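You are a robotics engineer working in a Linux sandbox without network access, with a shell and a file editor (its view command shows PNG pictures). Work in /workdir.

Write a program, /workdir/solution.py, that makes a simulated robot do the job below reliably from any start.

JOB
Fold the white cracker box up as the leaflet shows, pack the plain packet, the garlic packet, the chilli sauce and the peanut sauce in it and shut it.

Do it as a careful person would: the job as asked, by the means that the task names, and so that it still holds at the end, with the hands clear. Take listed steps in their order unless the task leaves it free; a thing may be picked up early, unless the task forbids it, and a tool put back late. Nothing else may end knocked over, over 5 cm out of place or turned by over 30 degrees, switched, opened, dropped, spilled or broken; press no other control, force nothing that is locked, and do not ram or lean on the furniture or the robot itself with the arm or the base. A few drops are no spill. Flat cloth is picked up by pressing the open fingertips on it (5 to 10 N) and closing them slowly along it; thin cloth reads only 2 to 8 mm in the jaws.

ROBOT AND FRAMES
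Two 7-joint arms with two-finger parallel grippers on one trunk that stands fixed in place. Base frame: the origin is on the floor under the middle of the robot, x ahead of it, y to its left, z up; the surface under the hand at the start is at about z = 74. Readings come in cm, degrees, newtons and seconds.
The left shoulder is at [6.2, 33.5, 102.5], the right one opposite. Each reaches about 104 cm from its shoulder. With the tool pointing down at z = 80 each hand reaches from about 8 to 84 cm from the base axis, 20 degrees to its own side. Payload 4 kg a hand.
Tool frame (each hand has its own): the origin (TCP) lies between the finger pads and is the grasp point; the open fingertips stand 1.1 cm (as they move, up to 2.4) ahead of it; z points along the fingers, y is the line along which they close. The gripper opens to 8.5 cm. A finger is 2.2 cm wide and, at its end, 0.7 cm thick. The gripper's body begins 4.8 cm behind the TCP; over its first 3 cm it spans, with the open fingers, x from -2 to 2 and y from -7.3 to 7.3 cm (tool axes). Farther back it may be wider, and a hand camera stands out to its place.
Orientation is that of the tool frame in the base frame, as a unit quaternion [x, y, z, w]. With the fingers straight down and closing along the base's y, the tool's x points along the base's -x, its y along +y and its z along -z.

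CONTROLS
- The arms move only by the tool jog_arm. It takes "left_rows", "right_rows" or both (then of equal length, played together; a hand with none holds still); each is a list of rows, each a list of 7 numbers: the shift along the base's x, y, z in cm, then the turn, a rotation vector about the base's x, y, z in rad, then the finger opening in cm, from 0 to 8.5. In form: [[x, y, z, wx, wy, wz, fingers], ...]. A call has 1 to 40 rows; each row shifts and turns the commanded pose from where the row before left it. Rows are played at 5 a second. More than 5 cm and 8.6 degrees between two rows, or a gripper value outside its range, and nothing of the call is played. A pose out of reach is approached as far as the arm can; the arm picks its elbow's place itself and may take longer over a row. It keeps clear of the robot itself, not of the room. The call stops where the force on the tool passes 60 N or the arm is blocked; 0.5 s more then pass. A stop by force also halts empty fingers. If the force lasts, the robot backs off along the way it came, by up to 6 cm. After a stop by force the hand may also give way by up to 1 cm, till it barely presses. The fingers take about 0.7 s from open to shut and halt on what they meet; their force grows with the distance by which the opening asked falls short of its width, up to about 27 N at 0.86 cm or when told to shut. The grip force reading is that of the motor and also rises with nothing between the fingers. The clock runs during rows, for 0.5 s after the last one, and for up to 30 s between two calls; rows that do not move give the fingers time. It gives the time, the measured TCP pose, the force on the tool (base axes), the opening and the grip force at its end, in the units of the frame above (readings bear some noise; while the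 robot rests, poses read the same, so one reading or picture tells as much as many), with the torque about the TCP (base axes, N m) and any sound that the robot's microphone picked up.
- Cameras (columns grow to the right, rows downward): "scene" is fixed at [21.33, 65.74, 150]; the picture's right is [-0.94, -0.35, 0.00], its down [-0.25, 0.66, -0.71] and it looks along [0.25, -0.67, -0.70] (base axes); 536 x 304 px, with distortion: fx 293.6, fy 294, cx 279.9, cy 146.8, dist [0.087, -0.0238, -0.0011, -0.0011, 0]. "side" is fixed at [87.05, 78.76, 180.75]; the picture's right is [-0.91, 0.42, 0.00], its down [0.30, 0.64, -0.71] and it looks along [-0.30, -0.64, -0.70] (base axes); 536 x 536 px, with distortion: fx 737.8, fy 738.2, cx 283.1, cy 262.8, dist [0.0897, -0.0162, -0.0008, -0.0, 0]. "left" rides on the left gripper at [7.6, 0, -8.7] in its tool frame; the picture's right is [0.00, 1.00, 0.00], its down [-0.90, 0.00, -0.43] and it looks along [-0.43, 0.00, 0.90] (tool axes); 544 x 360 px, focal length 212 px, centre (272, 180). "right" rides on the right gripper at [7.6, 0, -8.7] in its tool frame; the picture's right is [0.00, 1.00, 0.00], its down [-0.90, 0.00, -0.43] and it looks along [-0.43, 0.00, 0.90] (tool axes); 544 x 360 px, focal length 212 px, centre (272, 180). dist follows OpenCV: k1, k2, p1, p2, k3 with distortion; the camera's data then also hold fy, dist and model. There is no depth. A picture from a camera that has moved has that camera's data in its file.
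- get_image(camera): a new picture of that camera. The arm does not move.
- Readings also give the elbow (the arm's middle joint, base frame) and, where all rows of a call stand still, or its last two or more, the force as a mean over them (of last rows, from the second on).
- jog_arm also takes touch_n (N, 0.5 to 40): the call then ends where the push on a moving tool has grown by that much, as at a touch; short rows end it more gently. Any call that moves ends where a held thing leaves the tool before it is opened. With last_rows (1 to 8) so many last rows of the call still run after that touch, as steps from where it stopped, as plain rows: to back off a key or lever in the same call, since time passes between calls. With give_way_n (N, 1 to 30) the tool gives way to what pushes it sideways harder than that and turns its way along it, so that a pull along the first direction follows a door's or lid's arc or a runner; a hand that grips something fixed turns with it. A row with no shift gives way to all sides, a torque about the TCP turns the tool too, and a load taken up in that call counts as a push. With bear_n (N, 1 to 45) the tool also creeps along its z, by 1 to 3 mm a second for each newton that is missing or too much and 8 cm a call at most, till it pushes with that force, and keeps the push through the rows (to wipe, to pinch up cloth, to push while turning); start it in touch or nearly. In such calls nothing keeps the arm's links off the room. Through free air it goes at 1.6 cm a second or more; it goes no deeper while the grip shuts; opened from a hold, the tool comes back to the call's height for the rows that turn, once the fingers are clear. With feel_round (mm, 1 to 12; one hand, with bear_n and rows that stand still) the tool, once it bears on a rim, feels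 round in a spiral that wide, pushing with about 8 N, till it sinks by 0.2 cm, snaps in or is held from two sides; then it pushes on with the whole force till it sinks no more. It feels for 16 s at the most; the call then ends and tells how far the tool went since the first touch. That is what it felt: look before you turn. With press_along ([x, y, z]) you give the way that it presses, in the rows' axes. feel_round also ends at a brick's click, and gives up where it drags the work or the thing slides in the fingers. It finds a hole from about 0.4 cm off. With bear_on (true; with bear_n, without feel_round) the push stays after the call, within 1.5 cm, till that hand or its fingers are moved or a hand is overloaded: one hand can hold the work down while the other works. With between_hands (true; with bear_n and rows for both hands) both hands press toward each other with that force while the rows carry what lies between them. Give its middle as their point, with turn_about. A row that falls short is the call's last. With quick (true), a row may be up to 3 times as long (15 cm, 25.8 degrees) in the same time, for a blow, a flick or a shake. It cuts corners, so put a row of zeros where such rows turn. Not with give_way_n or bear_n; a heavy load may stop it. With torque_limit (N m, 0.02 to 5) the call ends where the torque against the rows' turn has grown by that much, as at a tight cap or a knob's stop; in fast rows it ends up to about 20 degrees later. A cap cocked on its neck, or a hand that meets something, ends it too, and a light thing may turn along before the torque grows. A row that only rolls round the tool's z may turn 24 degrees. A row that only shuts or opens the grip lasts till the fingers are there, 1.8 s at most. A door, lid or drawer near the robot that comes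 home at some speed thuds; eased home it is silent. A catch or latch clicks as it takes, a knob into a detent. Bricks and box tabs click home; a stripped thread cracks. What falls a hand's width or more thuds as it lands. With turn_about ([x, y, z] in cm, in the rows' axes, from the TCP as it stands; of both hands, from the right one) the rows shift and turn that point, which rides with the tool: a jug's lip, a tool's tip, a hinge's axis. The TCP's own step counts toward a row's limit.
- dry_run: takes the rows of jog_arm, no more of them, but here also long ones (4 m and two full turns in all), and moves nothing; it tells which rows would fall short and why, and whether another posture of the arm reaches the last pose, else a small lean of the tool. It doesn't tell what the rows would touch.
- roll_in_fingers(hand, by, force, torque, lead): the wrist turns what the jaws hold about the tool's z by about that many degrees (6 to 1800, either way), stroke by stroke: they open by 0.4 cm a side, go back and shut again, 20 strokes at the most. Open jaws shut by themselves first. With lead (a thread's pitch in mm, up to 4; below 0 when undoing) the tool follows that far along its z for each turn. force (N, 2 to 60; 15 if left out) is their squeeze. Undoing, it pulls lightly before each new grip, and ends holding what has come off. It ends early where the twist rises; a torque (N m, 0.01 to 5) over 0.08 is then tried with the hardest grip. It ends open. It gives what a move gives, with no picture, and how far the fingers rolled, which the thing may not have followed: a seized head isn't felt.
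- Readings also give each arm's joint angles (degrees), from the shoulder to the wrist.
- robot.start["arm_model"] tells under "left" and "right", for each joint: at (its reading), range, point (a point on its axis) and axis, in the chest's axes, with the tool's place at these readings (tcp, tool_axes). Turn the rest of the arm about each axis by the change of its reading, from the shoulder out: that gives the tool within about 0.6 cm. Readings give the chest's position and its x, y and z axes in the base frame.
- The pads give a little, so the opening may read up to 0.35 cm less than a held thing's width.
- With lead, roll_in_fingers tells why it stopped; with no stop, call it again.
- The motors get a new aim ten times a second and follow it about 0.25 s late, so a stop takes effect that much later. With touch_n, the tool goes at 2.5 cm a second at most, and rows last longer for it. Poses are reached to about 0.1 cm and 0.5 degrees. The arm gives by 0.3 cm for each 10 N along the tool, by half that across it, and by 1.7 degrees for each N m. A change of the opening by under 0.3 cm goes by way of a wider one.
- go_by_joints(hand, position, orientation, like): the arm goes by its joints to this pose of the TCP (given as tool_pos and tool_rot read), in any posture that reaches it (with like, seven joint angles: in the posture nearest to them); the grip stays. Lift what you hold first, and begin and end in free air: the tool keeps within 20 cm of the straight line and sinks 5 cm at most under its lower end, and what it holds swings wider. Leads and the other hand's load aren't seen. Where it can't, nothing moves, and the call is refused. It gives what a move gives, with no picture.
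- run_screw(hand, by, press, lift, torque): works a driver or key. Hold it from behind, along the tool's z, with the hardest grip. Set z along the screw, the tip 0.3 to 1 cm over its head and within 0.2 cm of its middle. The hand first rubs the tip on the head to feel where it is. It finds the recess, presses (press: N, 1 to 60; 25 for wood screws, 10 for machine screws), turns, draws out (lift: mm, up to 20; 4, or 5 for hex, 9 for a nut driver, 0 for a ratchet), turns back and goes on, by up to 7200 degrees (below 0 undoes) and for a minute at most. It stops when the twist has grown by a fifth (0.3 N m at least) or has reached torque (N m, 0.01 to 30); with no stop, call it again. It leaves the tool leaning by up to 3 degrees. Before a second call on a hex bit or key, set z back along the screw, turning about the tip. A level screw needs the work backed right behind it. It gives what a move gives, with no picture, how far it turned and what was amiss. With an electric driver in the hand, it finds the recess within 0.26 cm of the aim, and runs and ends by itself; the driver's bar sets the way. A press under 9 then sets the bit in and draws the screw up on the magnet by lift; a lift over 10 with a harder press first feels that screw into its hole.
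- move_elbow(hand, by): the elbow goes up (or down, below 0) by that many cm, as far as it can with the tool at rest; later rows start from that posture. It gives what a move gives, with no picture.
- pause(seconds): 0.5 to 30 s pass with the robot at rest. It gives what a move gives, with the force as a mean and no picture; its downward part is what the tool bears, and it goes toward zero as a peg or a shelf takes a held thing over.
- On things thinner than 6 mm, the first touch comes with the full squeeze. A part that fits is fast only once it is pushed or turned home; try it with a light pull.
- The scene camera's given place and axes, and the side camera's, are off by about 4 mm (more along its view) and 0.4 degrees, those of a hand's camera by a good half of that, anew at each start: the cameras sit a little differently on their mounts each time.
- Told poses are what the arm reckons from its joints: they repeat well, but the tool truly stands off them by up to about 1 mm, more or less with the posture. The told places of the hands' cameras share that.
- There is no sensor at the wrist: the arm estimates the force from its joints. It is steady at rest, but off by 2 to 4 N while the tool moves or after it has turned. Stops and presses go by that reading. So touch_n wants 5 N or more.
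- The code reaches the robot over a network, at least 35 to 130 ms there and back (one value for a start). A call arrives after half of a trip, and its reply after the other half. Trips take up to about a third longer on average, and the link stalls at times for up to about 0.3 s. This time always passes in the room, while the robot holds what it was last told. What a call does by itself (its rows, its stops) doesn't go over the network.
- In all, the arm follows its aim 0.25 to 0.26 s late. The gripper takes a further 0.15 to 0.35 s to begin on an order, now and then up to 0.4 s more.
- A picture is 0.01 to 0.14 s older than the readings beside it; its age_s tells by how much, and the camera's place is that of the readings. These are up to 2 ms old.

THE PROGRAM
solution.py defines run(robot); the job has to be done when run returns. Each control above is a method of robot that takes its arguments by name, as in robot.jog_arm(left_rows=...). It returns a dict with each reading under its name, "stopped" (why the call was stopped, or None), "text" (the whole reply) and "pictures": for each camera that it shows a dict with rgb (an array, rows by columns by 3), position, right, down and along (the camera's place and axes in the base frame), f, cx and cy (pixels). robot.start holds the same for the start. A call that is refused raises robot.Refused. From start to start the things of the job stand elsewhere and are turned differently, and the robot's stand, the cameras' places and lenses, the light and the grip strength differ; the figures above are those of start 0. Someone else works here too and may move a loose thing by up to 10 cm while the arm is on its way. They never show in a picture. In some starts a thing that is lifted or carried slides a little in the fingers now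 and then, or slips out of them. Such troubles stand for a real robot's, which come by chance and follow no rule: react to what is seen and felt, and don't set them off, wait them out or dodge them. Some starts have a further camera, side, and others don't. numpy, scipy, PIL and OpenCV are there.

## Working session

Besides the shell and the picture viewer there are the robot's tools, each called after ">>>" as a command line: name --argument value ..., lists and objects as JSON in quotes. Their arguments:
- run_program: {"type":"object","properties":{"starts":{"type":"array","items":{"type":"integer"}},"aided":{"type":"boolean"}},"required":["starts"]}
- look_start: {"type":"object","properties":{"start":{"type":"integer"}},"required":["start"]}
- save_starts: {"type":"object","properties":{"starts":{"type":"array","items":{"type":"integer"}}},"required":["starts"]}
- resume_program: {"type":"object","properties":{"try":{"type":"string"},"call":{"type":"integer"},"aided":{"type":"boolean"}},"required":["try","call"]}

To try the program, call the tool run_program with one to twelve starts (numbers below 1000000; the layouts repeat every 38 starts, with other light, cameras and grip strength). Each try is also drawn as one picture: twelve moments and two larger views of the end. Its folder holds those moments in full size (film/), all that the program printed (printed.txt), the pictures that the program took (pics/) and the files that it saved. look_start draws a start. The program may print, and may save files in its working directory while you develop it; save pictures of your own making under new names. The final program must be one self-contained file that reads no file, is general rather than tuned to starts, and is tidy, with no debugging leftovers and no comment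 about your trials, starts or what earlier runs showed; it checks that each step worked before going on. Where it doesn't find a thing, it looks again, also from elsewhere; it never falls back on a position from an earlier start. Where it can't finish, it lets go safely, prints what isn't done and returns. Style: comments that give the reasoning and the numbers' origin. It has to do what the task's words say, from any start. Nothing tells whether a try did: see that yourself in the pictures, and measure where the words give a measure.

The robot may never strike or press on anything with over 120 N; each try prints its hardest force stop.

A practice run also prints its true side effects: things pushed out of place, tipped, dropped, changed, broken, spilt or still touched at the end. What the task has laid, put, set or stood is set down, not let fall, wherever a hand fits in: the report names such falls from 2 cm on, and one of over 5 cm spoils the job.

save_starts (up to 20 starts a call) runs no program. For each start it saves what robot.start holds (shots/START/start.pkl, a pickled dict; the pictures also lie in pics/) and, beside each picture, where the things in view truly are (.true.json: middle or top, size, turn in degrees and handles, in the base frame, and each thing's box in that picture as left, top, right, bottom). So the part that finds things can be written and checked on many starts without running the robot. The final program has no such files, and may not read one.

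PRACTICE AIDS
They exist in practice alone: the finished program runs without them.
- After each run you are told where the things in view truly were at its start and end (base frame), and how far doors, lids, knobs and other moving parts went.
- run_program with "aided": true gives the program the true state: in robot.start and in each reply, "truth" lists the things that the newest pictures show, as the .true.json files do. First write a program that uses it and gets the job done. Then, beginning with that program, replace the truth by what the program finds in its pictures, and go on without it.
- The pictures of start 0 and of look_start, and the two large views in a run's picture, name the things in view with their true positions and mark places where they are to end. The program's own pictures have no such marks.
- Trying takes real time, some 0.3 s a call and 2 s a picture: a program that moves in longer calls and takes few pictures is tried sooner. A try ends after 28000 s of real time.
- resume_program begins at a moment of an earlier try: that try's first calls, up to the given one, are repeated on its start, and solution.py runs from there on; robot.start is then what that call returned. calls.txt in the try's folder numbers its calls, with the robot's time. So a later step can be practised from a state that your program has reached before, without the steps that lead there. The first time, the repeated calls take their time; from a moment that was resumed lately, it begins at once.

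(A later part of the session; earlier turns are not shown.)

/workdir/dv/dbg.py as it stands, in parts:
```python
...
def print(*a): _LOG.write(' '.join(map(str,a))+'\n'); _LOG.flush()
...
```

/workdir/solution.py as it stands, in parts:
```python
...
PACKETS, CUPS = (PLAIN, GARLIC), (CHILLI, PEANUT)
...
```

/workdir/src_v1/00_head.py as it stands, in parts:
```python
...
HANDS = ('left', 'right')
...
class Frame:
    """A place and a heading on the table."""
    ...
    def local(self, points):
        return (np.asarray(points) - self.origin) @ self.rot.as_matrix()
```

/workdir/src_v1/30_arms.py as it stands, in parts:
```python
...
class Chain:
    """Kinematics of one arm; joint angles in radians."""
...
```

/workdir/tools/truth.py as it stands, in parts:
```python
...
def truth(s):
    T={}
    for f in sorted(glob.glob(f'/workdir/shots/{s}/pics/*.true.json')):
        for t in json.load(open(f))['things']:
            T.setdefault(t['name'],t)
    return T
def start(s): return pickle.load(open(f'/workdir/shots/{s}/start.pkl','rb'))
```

```bash
cd /workdir; grep -h "Could not" runs/06[3-9]*/log.txt runs/07[0-7]*/log.txt runs/069*/printed.txt 2>/dev/null | sed 's/stopped in row [0-9]*/stopped in row N/' | cut -c1-170 | sort | uniq -c | sort -rn; grep -l "slipped out\|pack.*left the tool" runs/*/log.txt
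```

```text
     13 Could not shut the lid: the lid has sprung open.
      5 Could not find the blank: the box is not to be seen.
      4 Could not roll the front wall over and lock it: the fingers missed the inner wall.
      4 Could not pack the chilli sauce: the chilli sauce is not to be seen.
      3 Could not fold the near back ear in: a move of the left hand ended early: stopped in row N (right hand): the force on the tool passed its limit at 60 N (the readings are 
      2 Could not pack the plain packet: a move of the right hand ended early: stopped in row N (right hand): the held thing left the tool; the commanded pose is now the measured
      2 Could not pack the chilli sauce: the chilli sauce is not where it was.
      1 Could not roll the front wall over and lock it: the inner wall has jammed.
      1 Could not roll the front wall over and lock it: a move of the right hand ended early: stopped in row N (left hand): the force on the tool passed its limit at 62 N (the re
      1 Could not pack the plain packet: the plain packet is not between the fingers.
      1 Could not pack the plain packet: the plain packet does not lie in its place.
      1 Could not pack the peanut sauce: a move of the right hand ended early: stopped in row N (right hand): the held thing left the tool; the commanded pose is now the measured
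      1 Could not pack the garlic packet: the garlic packet is not between the fingers.
      1 Could not pack the garlic packet: the garlic packet has been moved.
      1 Could not pack the garlic packet: a move of the right hand ended early: stopped in row N (right hand): the held thing left the tool; the commanded pose is now the measure
      1 Could not pack the garlic packet: a finger met something beside the garlic packet.
      1 Could not pack the chilli sauce: the chilli sauce is not between the fingers.
      1 Could not pack the chilli sauce: a move of the right hand ended early: stopped in row N (right hand): the held thing left the tool; the commanded pose is now the measured
      1 Could not check the goods: a finger met something beside the plain packet.
runs/054_start11/log.txt
runs/058_start10/log.txt
runs/065_start10/log.txt
runs/065_start17/log.txt
```

```bash
cd /workdir; for s in 065_start10 065_start17; do echo == $s; sed -n '/== 14 /,/== 19 /p' runs/$s/log.txt | grep -v "notice\|look r\|plan_grip" | cut -c1-150; done; grep -c . runs/065_start10/calls.txt; grep -h "notice" runs/065_start1[07]/log.txt | cut -c1-100 | awk 'NR%2==0'
```

```text
== 065_start10
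266 == 14 raise_lid t=540 e(0.2,-0.0,0.1) 
276 pick g=5.11 28N 
  TEXT 277 stopped in row 7 (right hand): the held thing left the tool; the commanded pose is now the measured one -2,-2,-4 -0,-1,-1
277 FAIL 15 e(0.2,-0.0,0.5) 
Could not pack the plain packet: a move of the right hand ended early: stopped in row 7 (right hand): the held thing left the tool; the commanded pose
293 pick g=5.11 28N 
294 carry g=5.11 pl? 
297 set_down e(0.1,-0.3,-0.1) 
300 == 15 pack t=591 e(0.2,-0.3,0.1) 
308 pick g=4.88 31N 
  TEXT 309 stopped in row 10 (right hand): the held thing left the tool; the commanded pose is now the measured one -2,-2,-2 1,1,0
309 FAIL 16 e(0.2,-0.3,0.5) 
Could not pack the garlic packet: a move of the right hand ended early: stopped in row 10 (right hand): the held thing left the tool; the commanded po
327 pick g=4.88 30N 
328 carry g=4.88 ga? 
331 set_down e(0.1,-0.3,-0.0) 
335 == 16 pack t=650 e(0.2,-0.2,0.1) 
342 pick g=4.72 32N 
  TEXT 343 stopped in row 9 (right hand): the held thing left the tool; the commanded pose is now the measured one -3,-2,-3 -1,-0,-1
343 FAIL 17 e(0.2,-0.2,0.4) 
Could not pack the chilli sauce: a move of the right hand ended early: stopped in row 9 (right hand): the held thing left the tool; the commanded pose
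359 pick g=4.68 28N 
360 carry g=4.68 ch? 
  TEXT 361 stopped in row 13 (right hand): the force on the tool changed by as much as was asked; the commanded pose now  -1,-2,-3 -2,-1,1
363 set_down e(0.2,-0.3,0.1) 
366 == 17 pack t=697 e(0.2,-0.3,0.1) 
374 pick g=4.72 31N 
375 carry g=4.72 pe? 
378 set_down e(0.2,-0.3,0.1) 
381 == 18 pack t=725 e(0.2,-0.2,0.1) 
381 == 19 check_goods t=725 e(0.2,-0.2,0.1) 
== 065_start17
271 == 14 raise_lid t=530 e(-0.1,-0.0,-0.2) 
280 pick g=4.88 24N 
  TEXT 281 stopped in row 15 (right hand): the held thing left the tool; the commanded pose is now the measured one -1,6,1 0,4,-1
281 FAIL 15 e(-0.1,-0.0,-0.2) 
Could not pack the plain packet: a move of the right hand ended early: stopped in row 15 (right hand): the held thing left the tool; the commanded pos
298 pick g=4.92 23N 
299 carry g=4.92 pl? 
  TEXT 300 stopped in row 13 (right hand): the force on the tool changed by as much as was asked; the commanded pose now  -1,4,1 -1,-1,0
302 set_down e(-0.1,-0.0,0.0) 
306 == 15 pack t=587 e(-0.0,-0.0,-0.5) 
314 pick g=4.92 22N 
315 carry g=4.92 ga? 
318 set_down e(-0.0,-0.0,-0.0) 
322 == 16 pack t=622 e(0.0,0.1,-0.4) 
330 pick g=4.67 24N 
331 carry g=4.67 ch? 
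334 set_down e(0.0,0.1,0.0) 
337 == 17 pack t=652 e(-0.0,-0.0,0.1) 
344 pick g=4.71 24N 
  TEXT 345 stopped in row 9 (right hand): the held thing left the tool; the commanded pose is now the measured one -2,4,-0 -0,3,1
345 FAIL 18 e(-0.0,-0.0,-0.4) 
Could not pack the peanut sauce: a move of the right hand ended early: stopped in row 9 (right hand): the held thing left the tool; the commanded pose
361 pick g=4.67 24N 
362 carry g=4.67 pe? 
365 set_down e(-0.1,-0.0,0.0) 
368 == 18 pack t=704 e(-0.0,-0.0,-0.4) 
368 == 19 check_goods t=704 e(-0.0,-0.0,-0.4) 
406
273 notice pl err(0.1,-0.1,-0) true in box(-8.5,-26.4,1.7,-6) 
290 notice pl err(0.2,-0.1,-0) true in box(-8.6,-26.7,1.7,-5) 
305 notice ga err(0.2,-0.2,-0) true in box(7.2,-26.2,1.7,-84) 
324 notice ga err(0.2,-0.0,-0) true in box(6.2,-23.6,1.7,-84) 
339 notice ch err(0.2,-0.2) true in box(26.1,-20.1,1.7) 
356 notice ch err(0.2,-0.2) true in box(26.5,-17.2,1.7) 
371 notice pe err(0.1,0.1) true in box(16.2,-31.5,1.7) 
277 notice pl err(-0.1,0.1,0) true in box(-1.2,-31.7,1.7,-84) 
295 notice pl err(-0.2,0.1,0) true in box(-1.7,-22.6,1.7,-81) 
311 notice ga err(-0.0,0.2,0) true in box(10.6,-38.2,1.7,-75) 
327 notice ch err(0.0,0.1) true in box(12.4,-27.6,1.7) 
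341 notice pe err(0.1,0.1) true in box(22.9,-21.8,1.7) 
358 notice pe err(0.0,0.1) true in box(22.7,-21.3,1.7) 
```

```bash
cd /workdir/tools; cat truth.py; cat > t12.py <<'E'
from src import *
import os,re
for s in range(38):
    try: T=truth(s)
    except Exception as e: print(s,'none'); continue
    if not isinstance(T,dict): print(type(T)); break
    g=lambda n: ','.join('%.0f'%x for x in T[n]['centre'][:2]) if n in T else '-'
    tb=''
    for f in sorted(glob.glob('/workdir/runs/0*_start*/log.txt'))[::-1]:
        if int(re.search(r'start(\d+)',f)[1])%38==s:
            m=re.search(r'table (\S+)',open(f).read())
            if m: tb=m[1]; break
    print(s,'box',g('white cracker box'),'%.0f'%T['white cracker box']['yaw'],'leaf',g('leaflet'),'table',tb,'|',*[g(n) for n in PACKETS+CUPS])
E
python3 t12.py
```

```text
import json,glob,pickle
def truth(s):
    T={}
    for f in sorted(glob.glob(f'/workdir/shots/{s}/pics/*.true.json')):
        for t in json.load(open(f))['things']:
            T.setdefault(t['name'],t)
    return T
def start(s): return pickle.load(open(f'/workdir/shots/{s}/start.pkl','rb'))
0 box 43,1 7 leaf - table 30.4,-49.3,0.5 | 37,-39 51,-30 39,-28 60,-17
1 box 53,47 47 leaf - table  | 60,15 67,23 75,30 86,25
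2 box 60,6 -5 leaf - table 39.3,-48.7,-0.4 | 48,-40 57,-38 79,-36 58,-21
3 box 61,2 -4 leaf - table 40.3,-50.0,0.4 | 50,-22 61,-43 69,-35 50,-38
4 box 49,-4 10 leaf - table 24.4,-54.1,-0.1 | 37,-47 40,-33 48,-44 64,-44
5 box 49,-0 -6 leaf - table 29.0,-49.2,-0.8 | 35,-33 62,-24 56,-38 45,-38
6 box 47,-3 21 leaf - table 30.2,-49.5,0.3 | 64,-30 50,-32 60,-38 43,-43
7 box 46,-5 0 leaf - table 28.9,-48.5,-0.6 | 35,-30 68,-38 48,-29 52,-38
8 box 49,5 19 leaf - table 30.0,-49.7,0.7 | 39,-25 50,-33 70,-39 62,-32
9 box 48,-4 -5 leaf - table 34.5,-54.5,-0.1 | 44,-34 60,-45 56,-33 69,-23
10 box 54,-14 -11 leaf - table 34.7,-54.2,-0.2 | 44,-43 59,-40 77,-32 69,-44
11 box 50,-1 -14 leaf - table 30.2,-49.3,-0.1 | 39,-26 44,-42 72,-17 57,-32
12 box 58,-13 -28 leaf - table 39.7,-60.5,0.1 | 74,-34 68,-46 56,-44 45,-40
13 box 53,-7 -8 leaf - table 35.1,-53.9,0.0 | 52,-44 55,-30 66,-45 40,-28
14 box 60,-4 3 leaf - table 39.4,-49.1,-0.6 | 47,-38 55,-34 68,-40 77,-26
15 box 54,-13 24 leaf - table 35.4,-55.1,0.5 | 41,-33 54,-43 74,-40 64,-38
16 box 61,-2 8 leaf - table 44.3,-49.9,-0.2 | 54,-41 67,-42 62,-28 78,-28
17 box 62,-0 7 leaf - table 39.6,-49.5,-0.2 | 48,-35 60,-42 62,-31 72,-26
18 box 43,-4 -10 leaf - table 29.2,-49.4,-0.4 | 40,-40 40,-30 51,-44 63,-26
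19 box 53,-5 -15 leaf - table 39.4,-49.5,0.1 | 49,-34 79,-32 60,-39 78,-20
20 box 46,-5 -5 leaf - table 29.9,-54.8,0.3 | 57,-35 42,-43 65,-48 44,-30
21 box 45,3 27 leaf - table 29.7,-49.9,0.1 | 39,-21 54,-24 55,-36 38,-40
22 box 58,7 -9 leaf - table 39.6,-49.4,-0.1 | 52,-20 67,-19 64,-36 52,-34
23 box 44,5 -5 leaf - table 19.7,-49.7,0.3 | 29,-19 41,-31 50,-20 57,-33
24 box 53,3 5 leaf - table 29.6,-50.1,0.1 | 38,-25 54,-40 63,-27 51,-25
25 box 54,-6 -17 leaf - table 40.0,-49.8,0.4 | 46,-38 56,-40 68,-32 83,-29
26 box 50,-8 -10 leaf - table 34.4,-53.9,-0.2 | 42,-43 53,-38 43,-33 69,-44
27 box 50,-1 7 leaf - table 34.2,-49.9,-0.3 | 44,-38 57,-32 45,-28 67,-34
28 box 47,-9 -25 leaf 82,7 table 30.1,-49.3,0.4 | 39,-40 71,-36 52,-37 63,-44
29 box 59,-0 6 leaf - table 30.1,-49.0,0.0 | 53,-30 40,-35 63,-29 67,-42
30 box 46,-0 3 leaf - table 20.3,-49.7,0.2 | 34,-27 53,-42 62,-30 46,-30
31 box 44,-4 8 leaf - table 29.6,-49.5,-0.1 | 42,-41 43,-28 53,-37 64,-26
32 box 53,-10 -17 leaf - table 30.0,-49.1,-0.2 | 39,-36 50,-39 67,-33 61,-42
33 box 64,-1 -4 leaf - table 39.7,-49.5,-0.1 | 58,-31 71,-43 74,-32 76,-23
34 box 64,4 -4 leaf - table 39.1,-50.6,-0.7 | 54,-27 50,-44 74,-45 64,-41
35 box 53,-10 20 leaf - table 35.2,-49.6,0.6 | 41,-31 60,-44 65,-34 75,-36
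36 box 57,-2 -16 leaf - table 35.3,-54.4,0.2 | 53,-47 54,-33 45,-25 62,-32
37 box 50,-4 8 leaf - table 29.3,-48.7,-0.4 | 38,-34 54,-34 63,-27 65,-36
```

```bash
cd /workdir
cat tools/kmock.py; ls start0 shots/1/pics
```

```text
"""kinematics-only dry run of solution.py: python3 tools/kmock.py STARTS"""
import sys; sys.path.insert(0,'/workdir/tools')
from mock import *
from multiprocessing import Pool
def handpts(p,R,g):
    L=[(0,0,1.5,1.2),(0,0,-1,1.5)]+[(0,y,-5,2.5) for y in(-3,3)]+[(0,y,-9,3.7) for y in(-2.7,2.7)]+[(7.6,0,-10,2.5),(0,0,-14,4.5),(0,0,-20,4.5),(0,0,-26,5)]
    L=np.array(L,float); return p+L[:,:3]@R.T,L[:,3]
def one(n):
    G=load(); m=Mock(n,G); m.heard='heard: click, click'; out=[]
    T=m.T; b=T['white cracker box']
    G['fit_box']=lambda v,f,a,*x,**k:(f,dict(a),100,100); G['_D']['fit']=(0,0)
    G['crease_angle']=lambda v,f,a,w,n,*x:a.get(n,0)
    G['ear_angle']=lambda *a:88
    G['find_goods']=lambda *a,**k:{**{n:np.r_[T[n]['centre'][:2],T[n]['yaw']] for n in G['PACKETS']+G['CUPS'] if n in T},**(G['_D']['job'].goods if G['_D']['job'] else {}),**placed}
    pk=G['Packer'].pack
    def pack(j,*a): m.grip=1; pk(j,*a); m.grip=0
    sd=G['Packer'].set_down; placed={}
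    def set_down(j,name,end): sd(j,name,end); placed[name]=np.r_[j.frame.world((*G['SLOTS'][name],0))[:2],j.frame.yaw]
    G['Packer'].set_down=set_down
    G['Packer'].pack=pack; m.grip=0
    add=G['Table'].add
    G['Table'].add=lambda s,v,f,**k: add(s,v,f) if any(v.told is p for p in m.start['pictures'].values()) else None
    fb=G['Table'].find_borders
    def find(s,f):
        fb(s,f); x,y,h=s.frame.pose
        if n%38!=1: y=-49.5 if y>-52 else -54.5 if y>-57 else -59.5; s.frame=G['Frame'](max(x,29.5),y,0)
        s.clutter=s.frame.local(G['MAP'])[...,1]>90; W['end']=(y if n%38!=1 else -49.5,0); s.colour.setdefault('right',0)
    G['Table'].find_borders=find
    def pin(j,h,push,*path): j.arms.jog(h,*path); j.holding=h
    G['Bench'].pin=pin
    if 'mock_setup' in G: G['mock_setup'](m)
    W=dict(apart=(99,0),wall=(99,0),lim=(99,''),miss=(0,0))
    def watch(h):
        pts={}
        for k in m.H:
            p,R,P,_=m.K[k].forward(m.q[k]); a,r=handpts(p,R,m.g[k]); bd=m.K[k].body(m.q[k])[4:17]
            pts[k]=(np.vstack([a,bd]),np.r_[r,[6]*len(bd)])
        (a,r),(c,s)=pts['left'],pts['right']
        d=(np.linalg.norm(a[:,None]-c,axis=2)-r[:,None]-s).min(); N=G['_D']['n']
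        W['apart']=min(W['apart'],(round(d,1),N))
        nrm=np.array([0,1.]) if n%38!=1 else np.array([-.707,.707])
        if N>3: W['wall']=min(W['wall'],(round((pts[h][0][:,:2]@nrm-pts[h][1]).min()-W['end'][0],1),N))
        K=m.K[h]
        if N>8: W['lim']=min(W['lim'],(round(np.degrees(np.minimum(m.q[h]-K.limit[:,0],K.limit[:,1]-m.q[h])).min()),f'{N}{h[0]}{np.degrees(m.q[h]).round().astype(int).tolist()}'.replace(' ','')))
    m.watch=watch
    rep=m.reply
    def reply(stopped=None):
        for h in m.H: W['miss']=max(W['miss'],(round(np.linalg.norm(m.K[h].forward(m.q[h])[0]-m.cmd[h][0]),1),G['_D']['n']))
        r=rep(stopped)
        if m.grip: r['right_opening']=max(r['right_opening'],4.8)
        return r
    m.reply=reply
    G['run'](m); L=open('log.txt').read().split('\n'); open(f'/tmp/kmock{n}.txt','w').write('\n'.join(l for l in L if 'TEXT' not in l))
    bp=' ; '.join(l.split('best_place')[1].strip() for l in L if 'best_place' in l)
    bad=[l for l in L if 'Could not' in l or 'Error' in l]
    return f"{n} t{m.t:.0f} c{m.calls} "+' '.join(f'{k}{v[0]:g}@{v[1]}' for k,v in W.items())+f" | {bp} {bad[:1] or ''}"
if __name__=='__main__':
    ids=list(map(int,sys.argv[1:])) or range(38)
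    with Pool(min(len(ids),os.cpu_count()),maxtasksperchild=1) as p: print('\n'.join(p.map(one,ids,1)))
shots/1/pics:
000_left.json
000_left.png
000_left.true.json
000_right.json
000_right.png
000_right.true.json
000_scene.json
000_scene.png
000_scene.true.json
000_side.json
000_side.png
000_side.true.json

start0:
pics
```

View /workdir/shots/1/pics/000_scene.png

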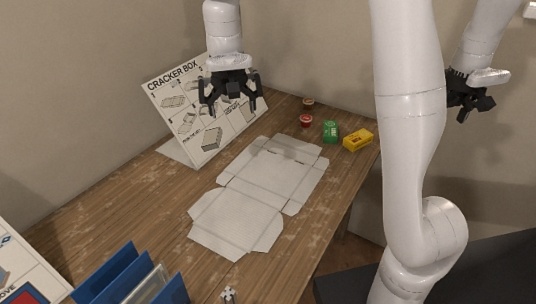

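```bash
cd /workdir/tools; cat mock.py; cat > t12.py <<'E'
from src import *
S=start(1); F=Frame(0,0,45)
for h in HANDS:
    c=Chain(S,h); print(h,F.local(S[h+'_tool_pos']),S[h+'_tool_rot'],S[h+'_joint angles'],F.local(S[h+'_elbow']),np.degrees(c.limit).round().tolist())
for n,t in truth(1).items():
    if not n.startswith('white cracker box '): print(n,F.local(t['centre']),t.get('yaw'),t.get('size'))
E
python3 t12.py
```

```text
"""kinematic mock: python3 tools/mock.py STARTS..  (runs solution.py in /tmp)"""
import sys,os,pickle,copy,numpy as np,cv2
sys.path.insert(0,'/workdir/tools')
from truth import truth,start
from scipy.spatial.transform import Rotation as Rot
class Mock:
    class Refused(Exception): pass
    def __init__(s,n,G):
        s.G=G; s.n=n; s.start=start(n); s.T=truth(n); s.t=0; s.H=('left','right')
        s.K={h:G['Chain'](s.start,h) for h in s.H}; s.q={h:np.radians(s.start[h+'_joint angles']) for h in s.H}
        s.cmd={h:s.K[h].forward(s.q[h])[:2] for h in s.H}; s.g={h:8.5 for h in s.H}; s.F={h:np.zeros(3) for h in s.H}; s.calls=0; s.watch=lambda h:None; s.render=None; s.heard=''
    def reply(s,stopped=None):
        r=dict(stopped=stopped,text=s.heard,time=round(s.t,1),pictures={}); s.calls+=1
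        for h in s.H:
            p,R,P,_=s.K[h].forward(s.q[h])
            r.update({h+'_tool_pos':p,h+'_tool_rot':Rot.from_matrix(R).as_quat(),h+'_opening':s.g[h],h+'_wrist_force':s.F[h],h+'_grip_force':0,h+'_joint angles':np.degrees(s.q[h]).round(2).tolist(),h+'_elbow':P[3].round(1)})
        return r
    def track(s,h):
        K=s.K[h]; p,Rm=s.cmd[h]; q=s.q[h].copy()
        for i in range(12):
            x,R,P,A=K.forward(q); e=np.r_[(p-x)/30,Rot.from_matrix(Rm@R.T).as_rotvec()]
            if np.abs(e).max()<3e-4: break
            J=np.vstack([np.cross(A,x-P).T/30,A.T]); dq=J.T@np.linalg.solve(J@J.T+1e-4*np.eye(6),e)
            q=np.clip(q+dq*min(1,0.15/np.abs(dq).max()),K.limit[:,0],K.limit[:,1])
        s.q[h]=q; s.watch(h)
    def jog_arm(s,left_rows=None,right_rows=None,**o):
        for h,rows in(('left',left_rows),('right',right_rows)):
            if rows is None: continue
            assert 1<=len(rows)<=40; s.t+=0.2*len(rows)+0.6
            for r in rows:
                assert np.linalg.norm(r[:3])<=5 and np.degrees(np.linalg.norm(r[3:6]))<=8.6 and 0<=r[6]<=8.5,r
                p,R=s.cmd[h]; s.cmd[h]=(p+r[:3],Rot.from_rotvec(r[3:6]).as_matrix()@R); s.g[h]=r[6]; s.track(h)
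            s.F[h]=np.zeros(3)
            if 'bear_n' in o:
                d=np.array(o['press_along']); s.F[h]=-d*o['bear_n']; p,R=s.cmd[h]; s.cmd[h]=(p+d*0.6,R); s.track(h)
        return s.reply()
    def go_by_joints(s,hand,position,orientation,like):
        q0=s.q[hand]; q1=np.radians(like); s.t+=1+np.degrees(np.abs(q1-q0).max())/35
        for t in np.linspace(0,1,15): s.q[hand]=q0+(q1-q0)*t; s.watch(hand)
        s.cmd[hand]=(np.array(position),Rot.from_quat(orientation).as_matrix()); s.track(hand); return s.reply()
    def pause(s,seconds): assert .5<=seconds<=30; s.t+=seconds; return s.reply()
    def get_image(s,camera):
        c=dict(s.start['pictures'][camera])
        if camera in s.H:
            p,R,_,_=s.K[camera].forward(s.q[camera]); c.update(position=p+R@(7.6,0,-8.7),right=R@(0,1,0),down=R@(-.9033,0,-.429),along=R@(-.429,0,.9033))
        if s.render: c['rgb']=s.render(c)
        return dict(stopped=None,text='',pictures={camera:c})
def load():
    os.makedirs('/tmp/mock%d'%os.getpid(),exist_ok=True); os.chdir('/tmp/mock%d'%os.getpid()); G={}; exec(compile(open('/workdir/solution.py').read(),'/workdir/solution.py','exec'),G); return G
if __name__=='__main__':
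    for n in map(int,sys.argv[1:]):
        G=load(); m=Mock(n,G); G['run'](m); print(n,m.t,m.calls); print(open('log.txt').read())
left [74.8   8.   29.04] [0.0, 1.0, 0.001, 0.0] [-7.4, 27.8, 40.2, 78.3, -17.8, 80.2, -132.8] [43.78  7.43 65.49] [[-175.0, 175.0], [-126.0, 126.0], [-175.0, 175.0], [2.0, 145.0], [-175.0, 175.0], [-117.0, 117.0], [-175.0, 175.0]]
right [ 30.05 -22.71  23.41] [0.0, 1.0, 0.0, 0.0] [50.6, 28.3, 0.2, 82.5, -0.1, 69.2, 129.6] [  0.85 -26.16  65.48] [[-175.0, 175.0], [-126.0, 126.0], [-175.0, 175.0], [2.0, 145.0], [-175.0, 175.0], [-117.0, 117.0], [-175.0, 175.0]]
white cracker box [70.92 -4.17  0.1 ] 47.0 [19.3, 16.3, 0.3]
plain packet [ 52.96 -31.47   1.7 ] 112.0 [10.0, 5.0, 3.4]
garlic packet [ 63.36 -30.83   1.7 ] 159.0 [10.0, 5.0, 3.4]
chilli sauce [ 73.96 -32.1    1.7 ] 59.0 [4.8, 4.8, 3.4]
peanut sauce [ 78.84 -43.49   1.7 ] 102.0 [4.8, 4.8, 3.4]
```

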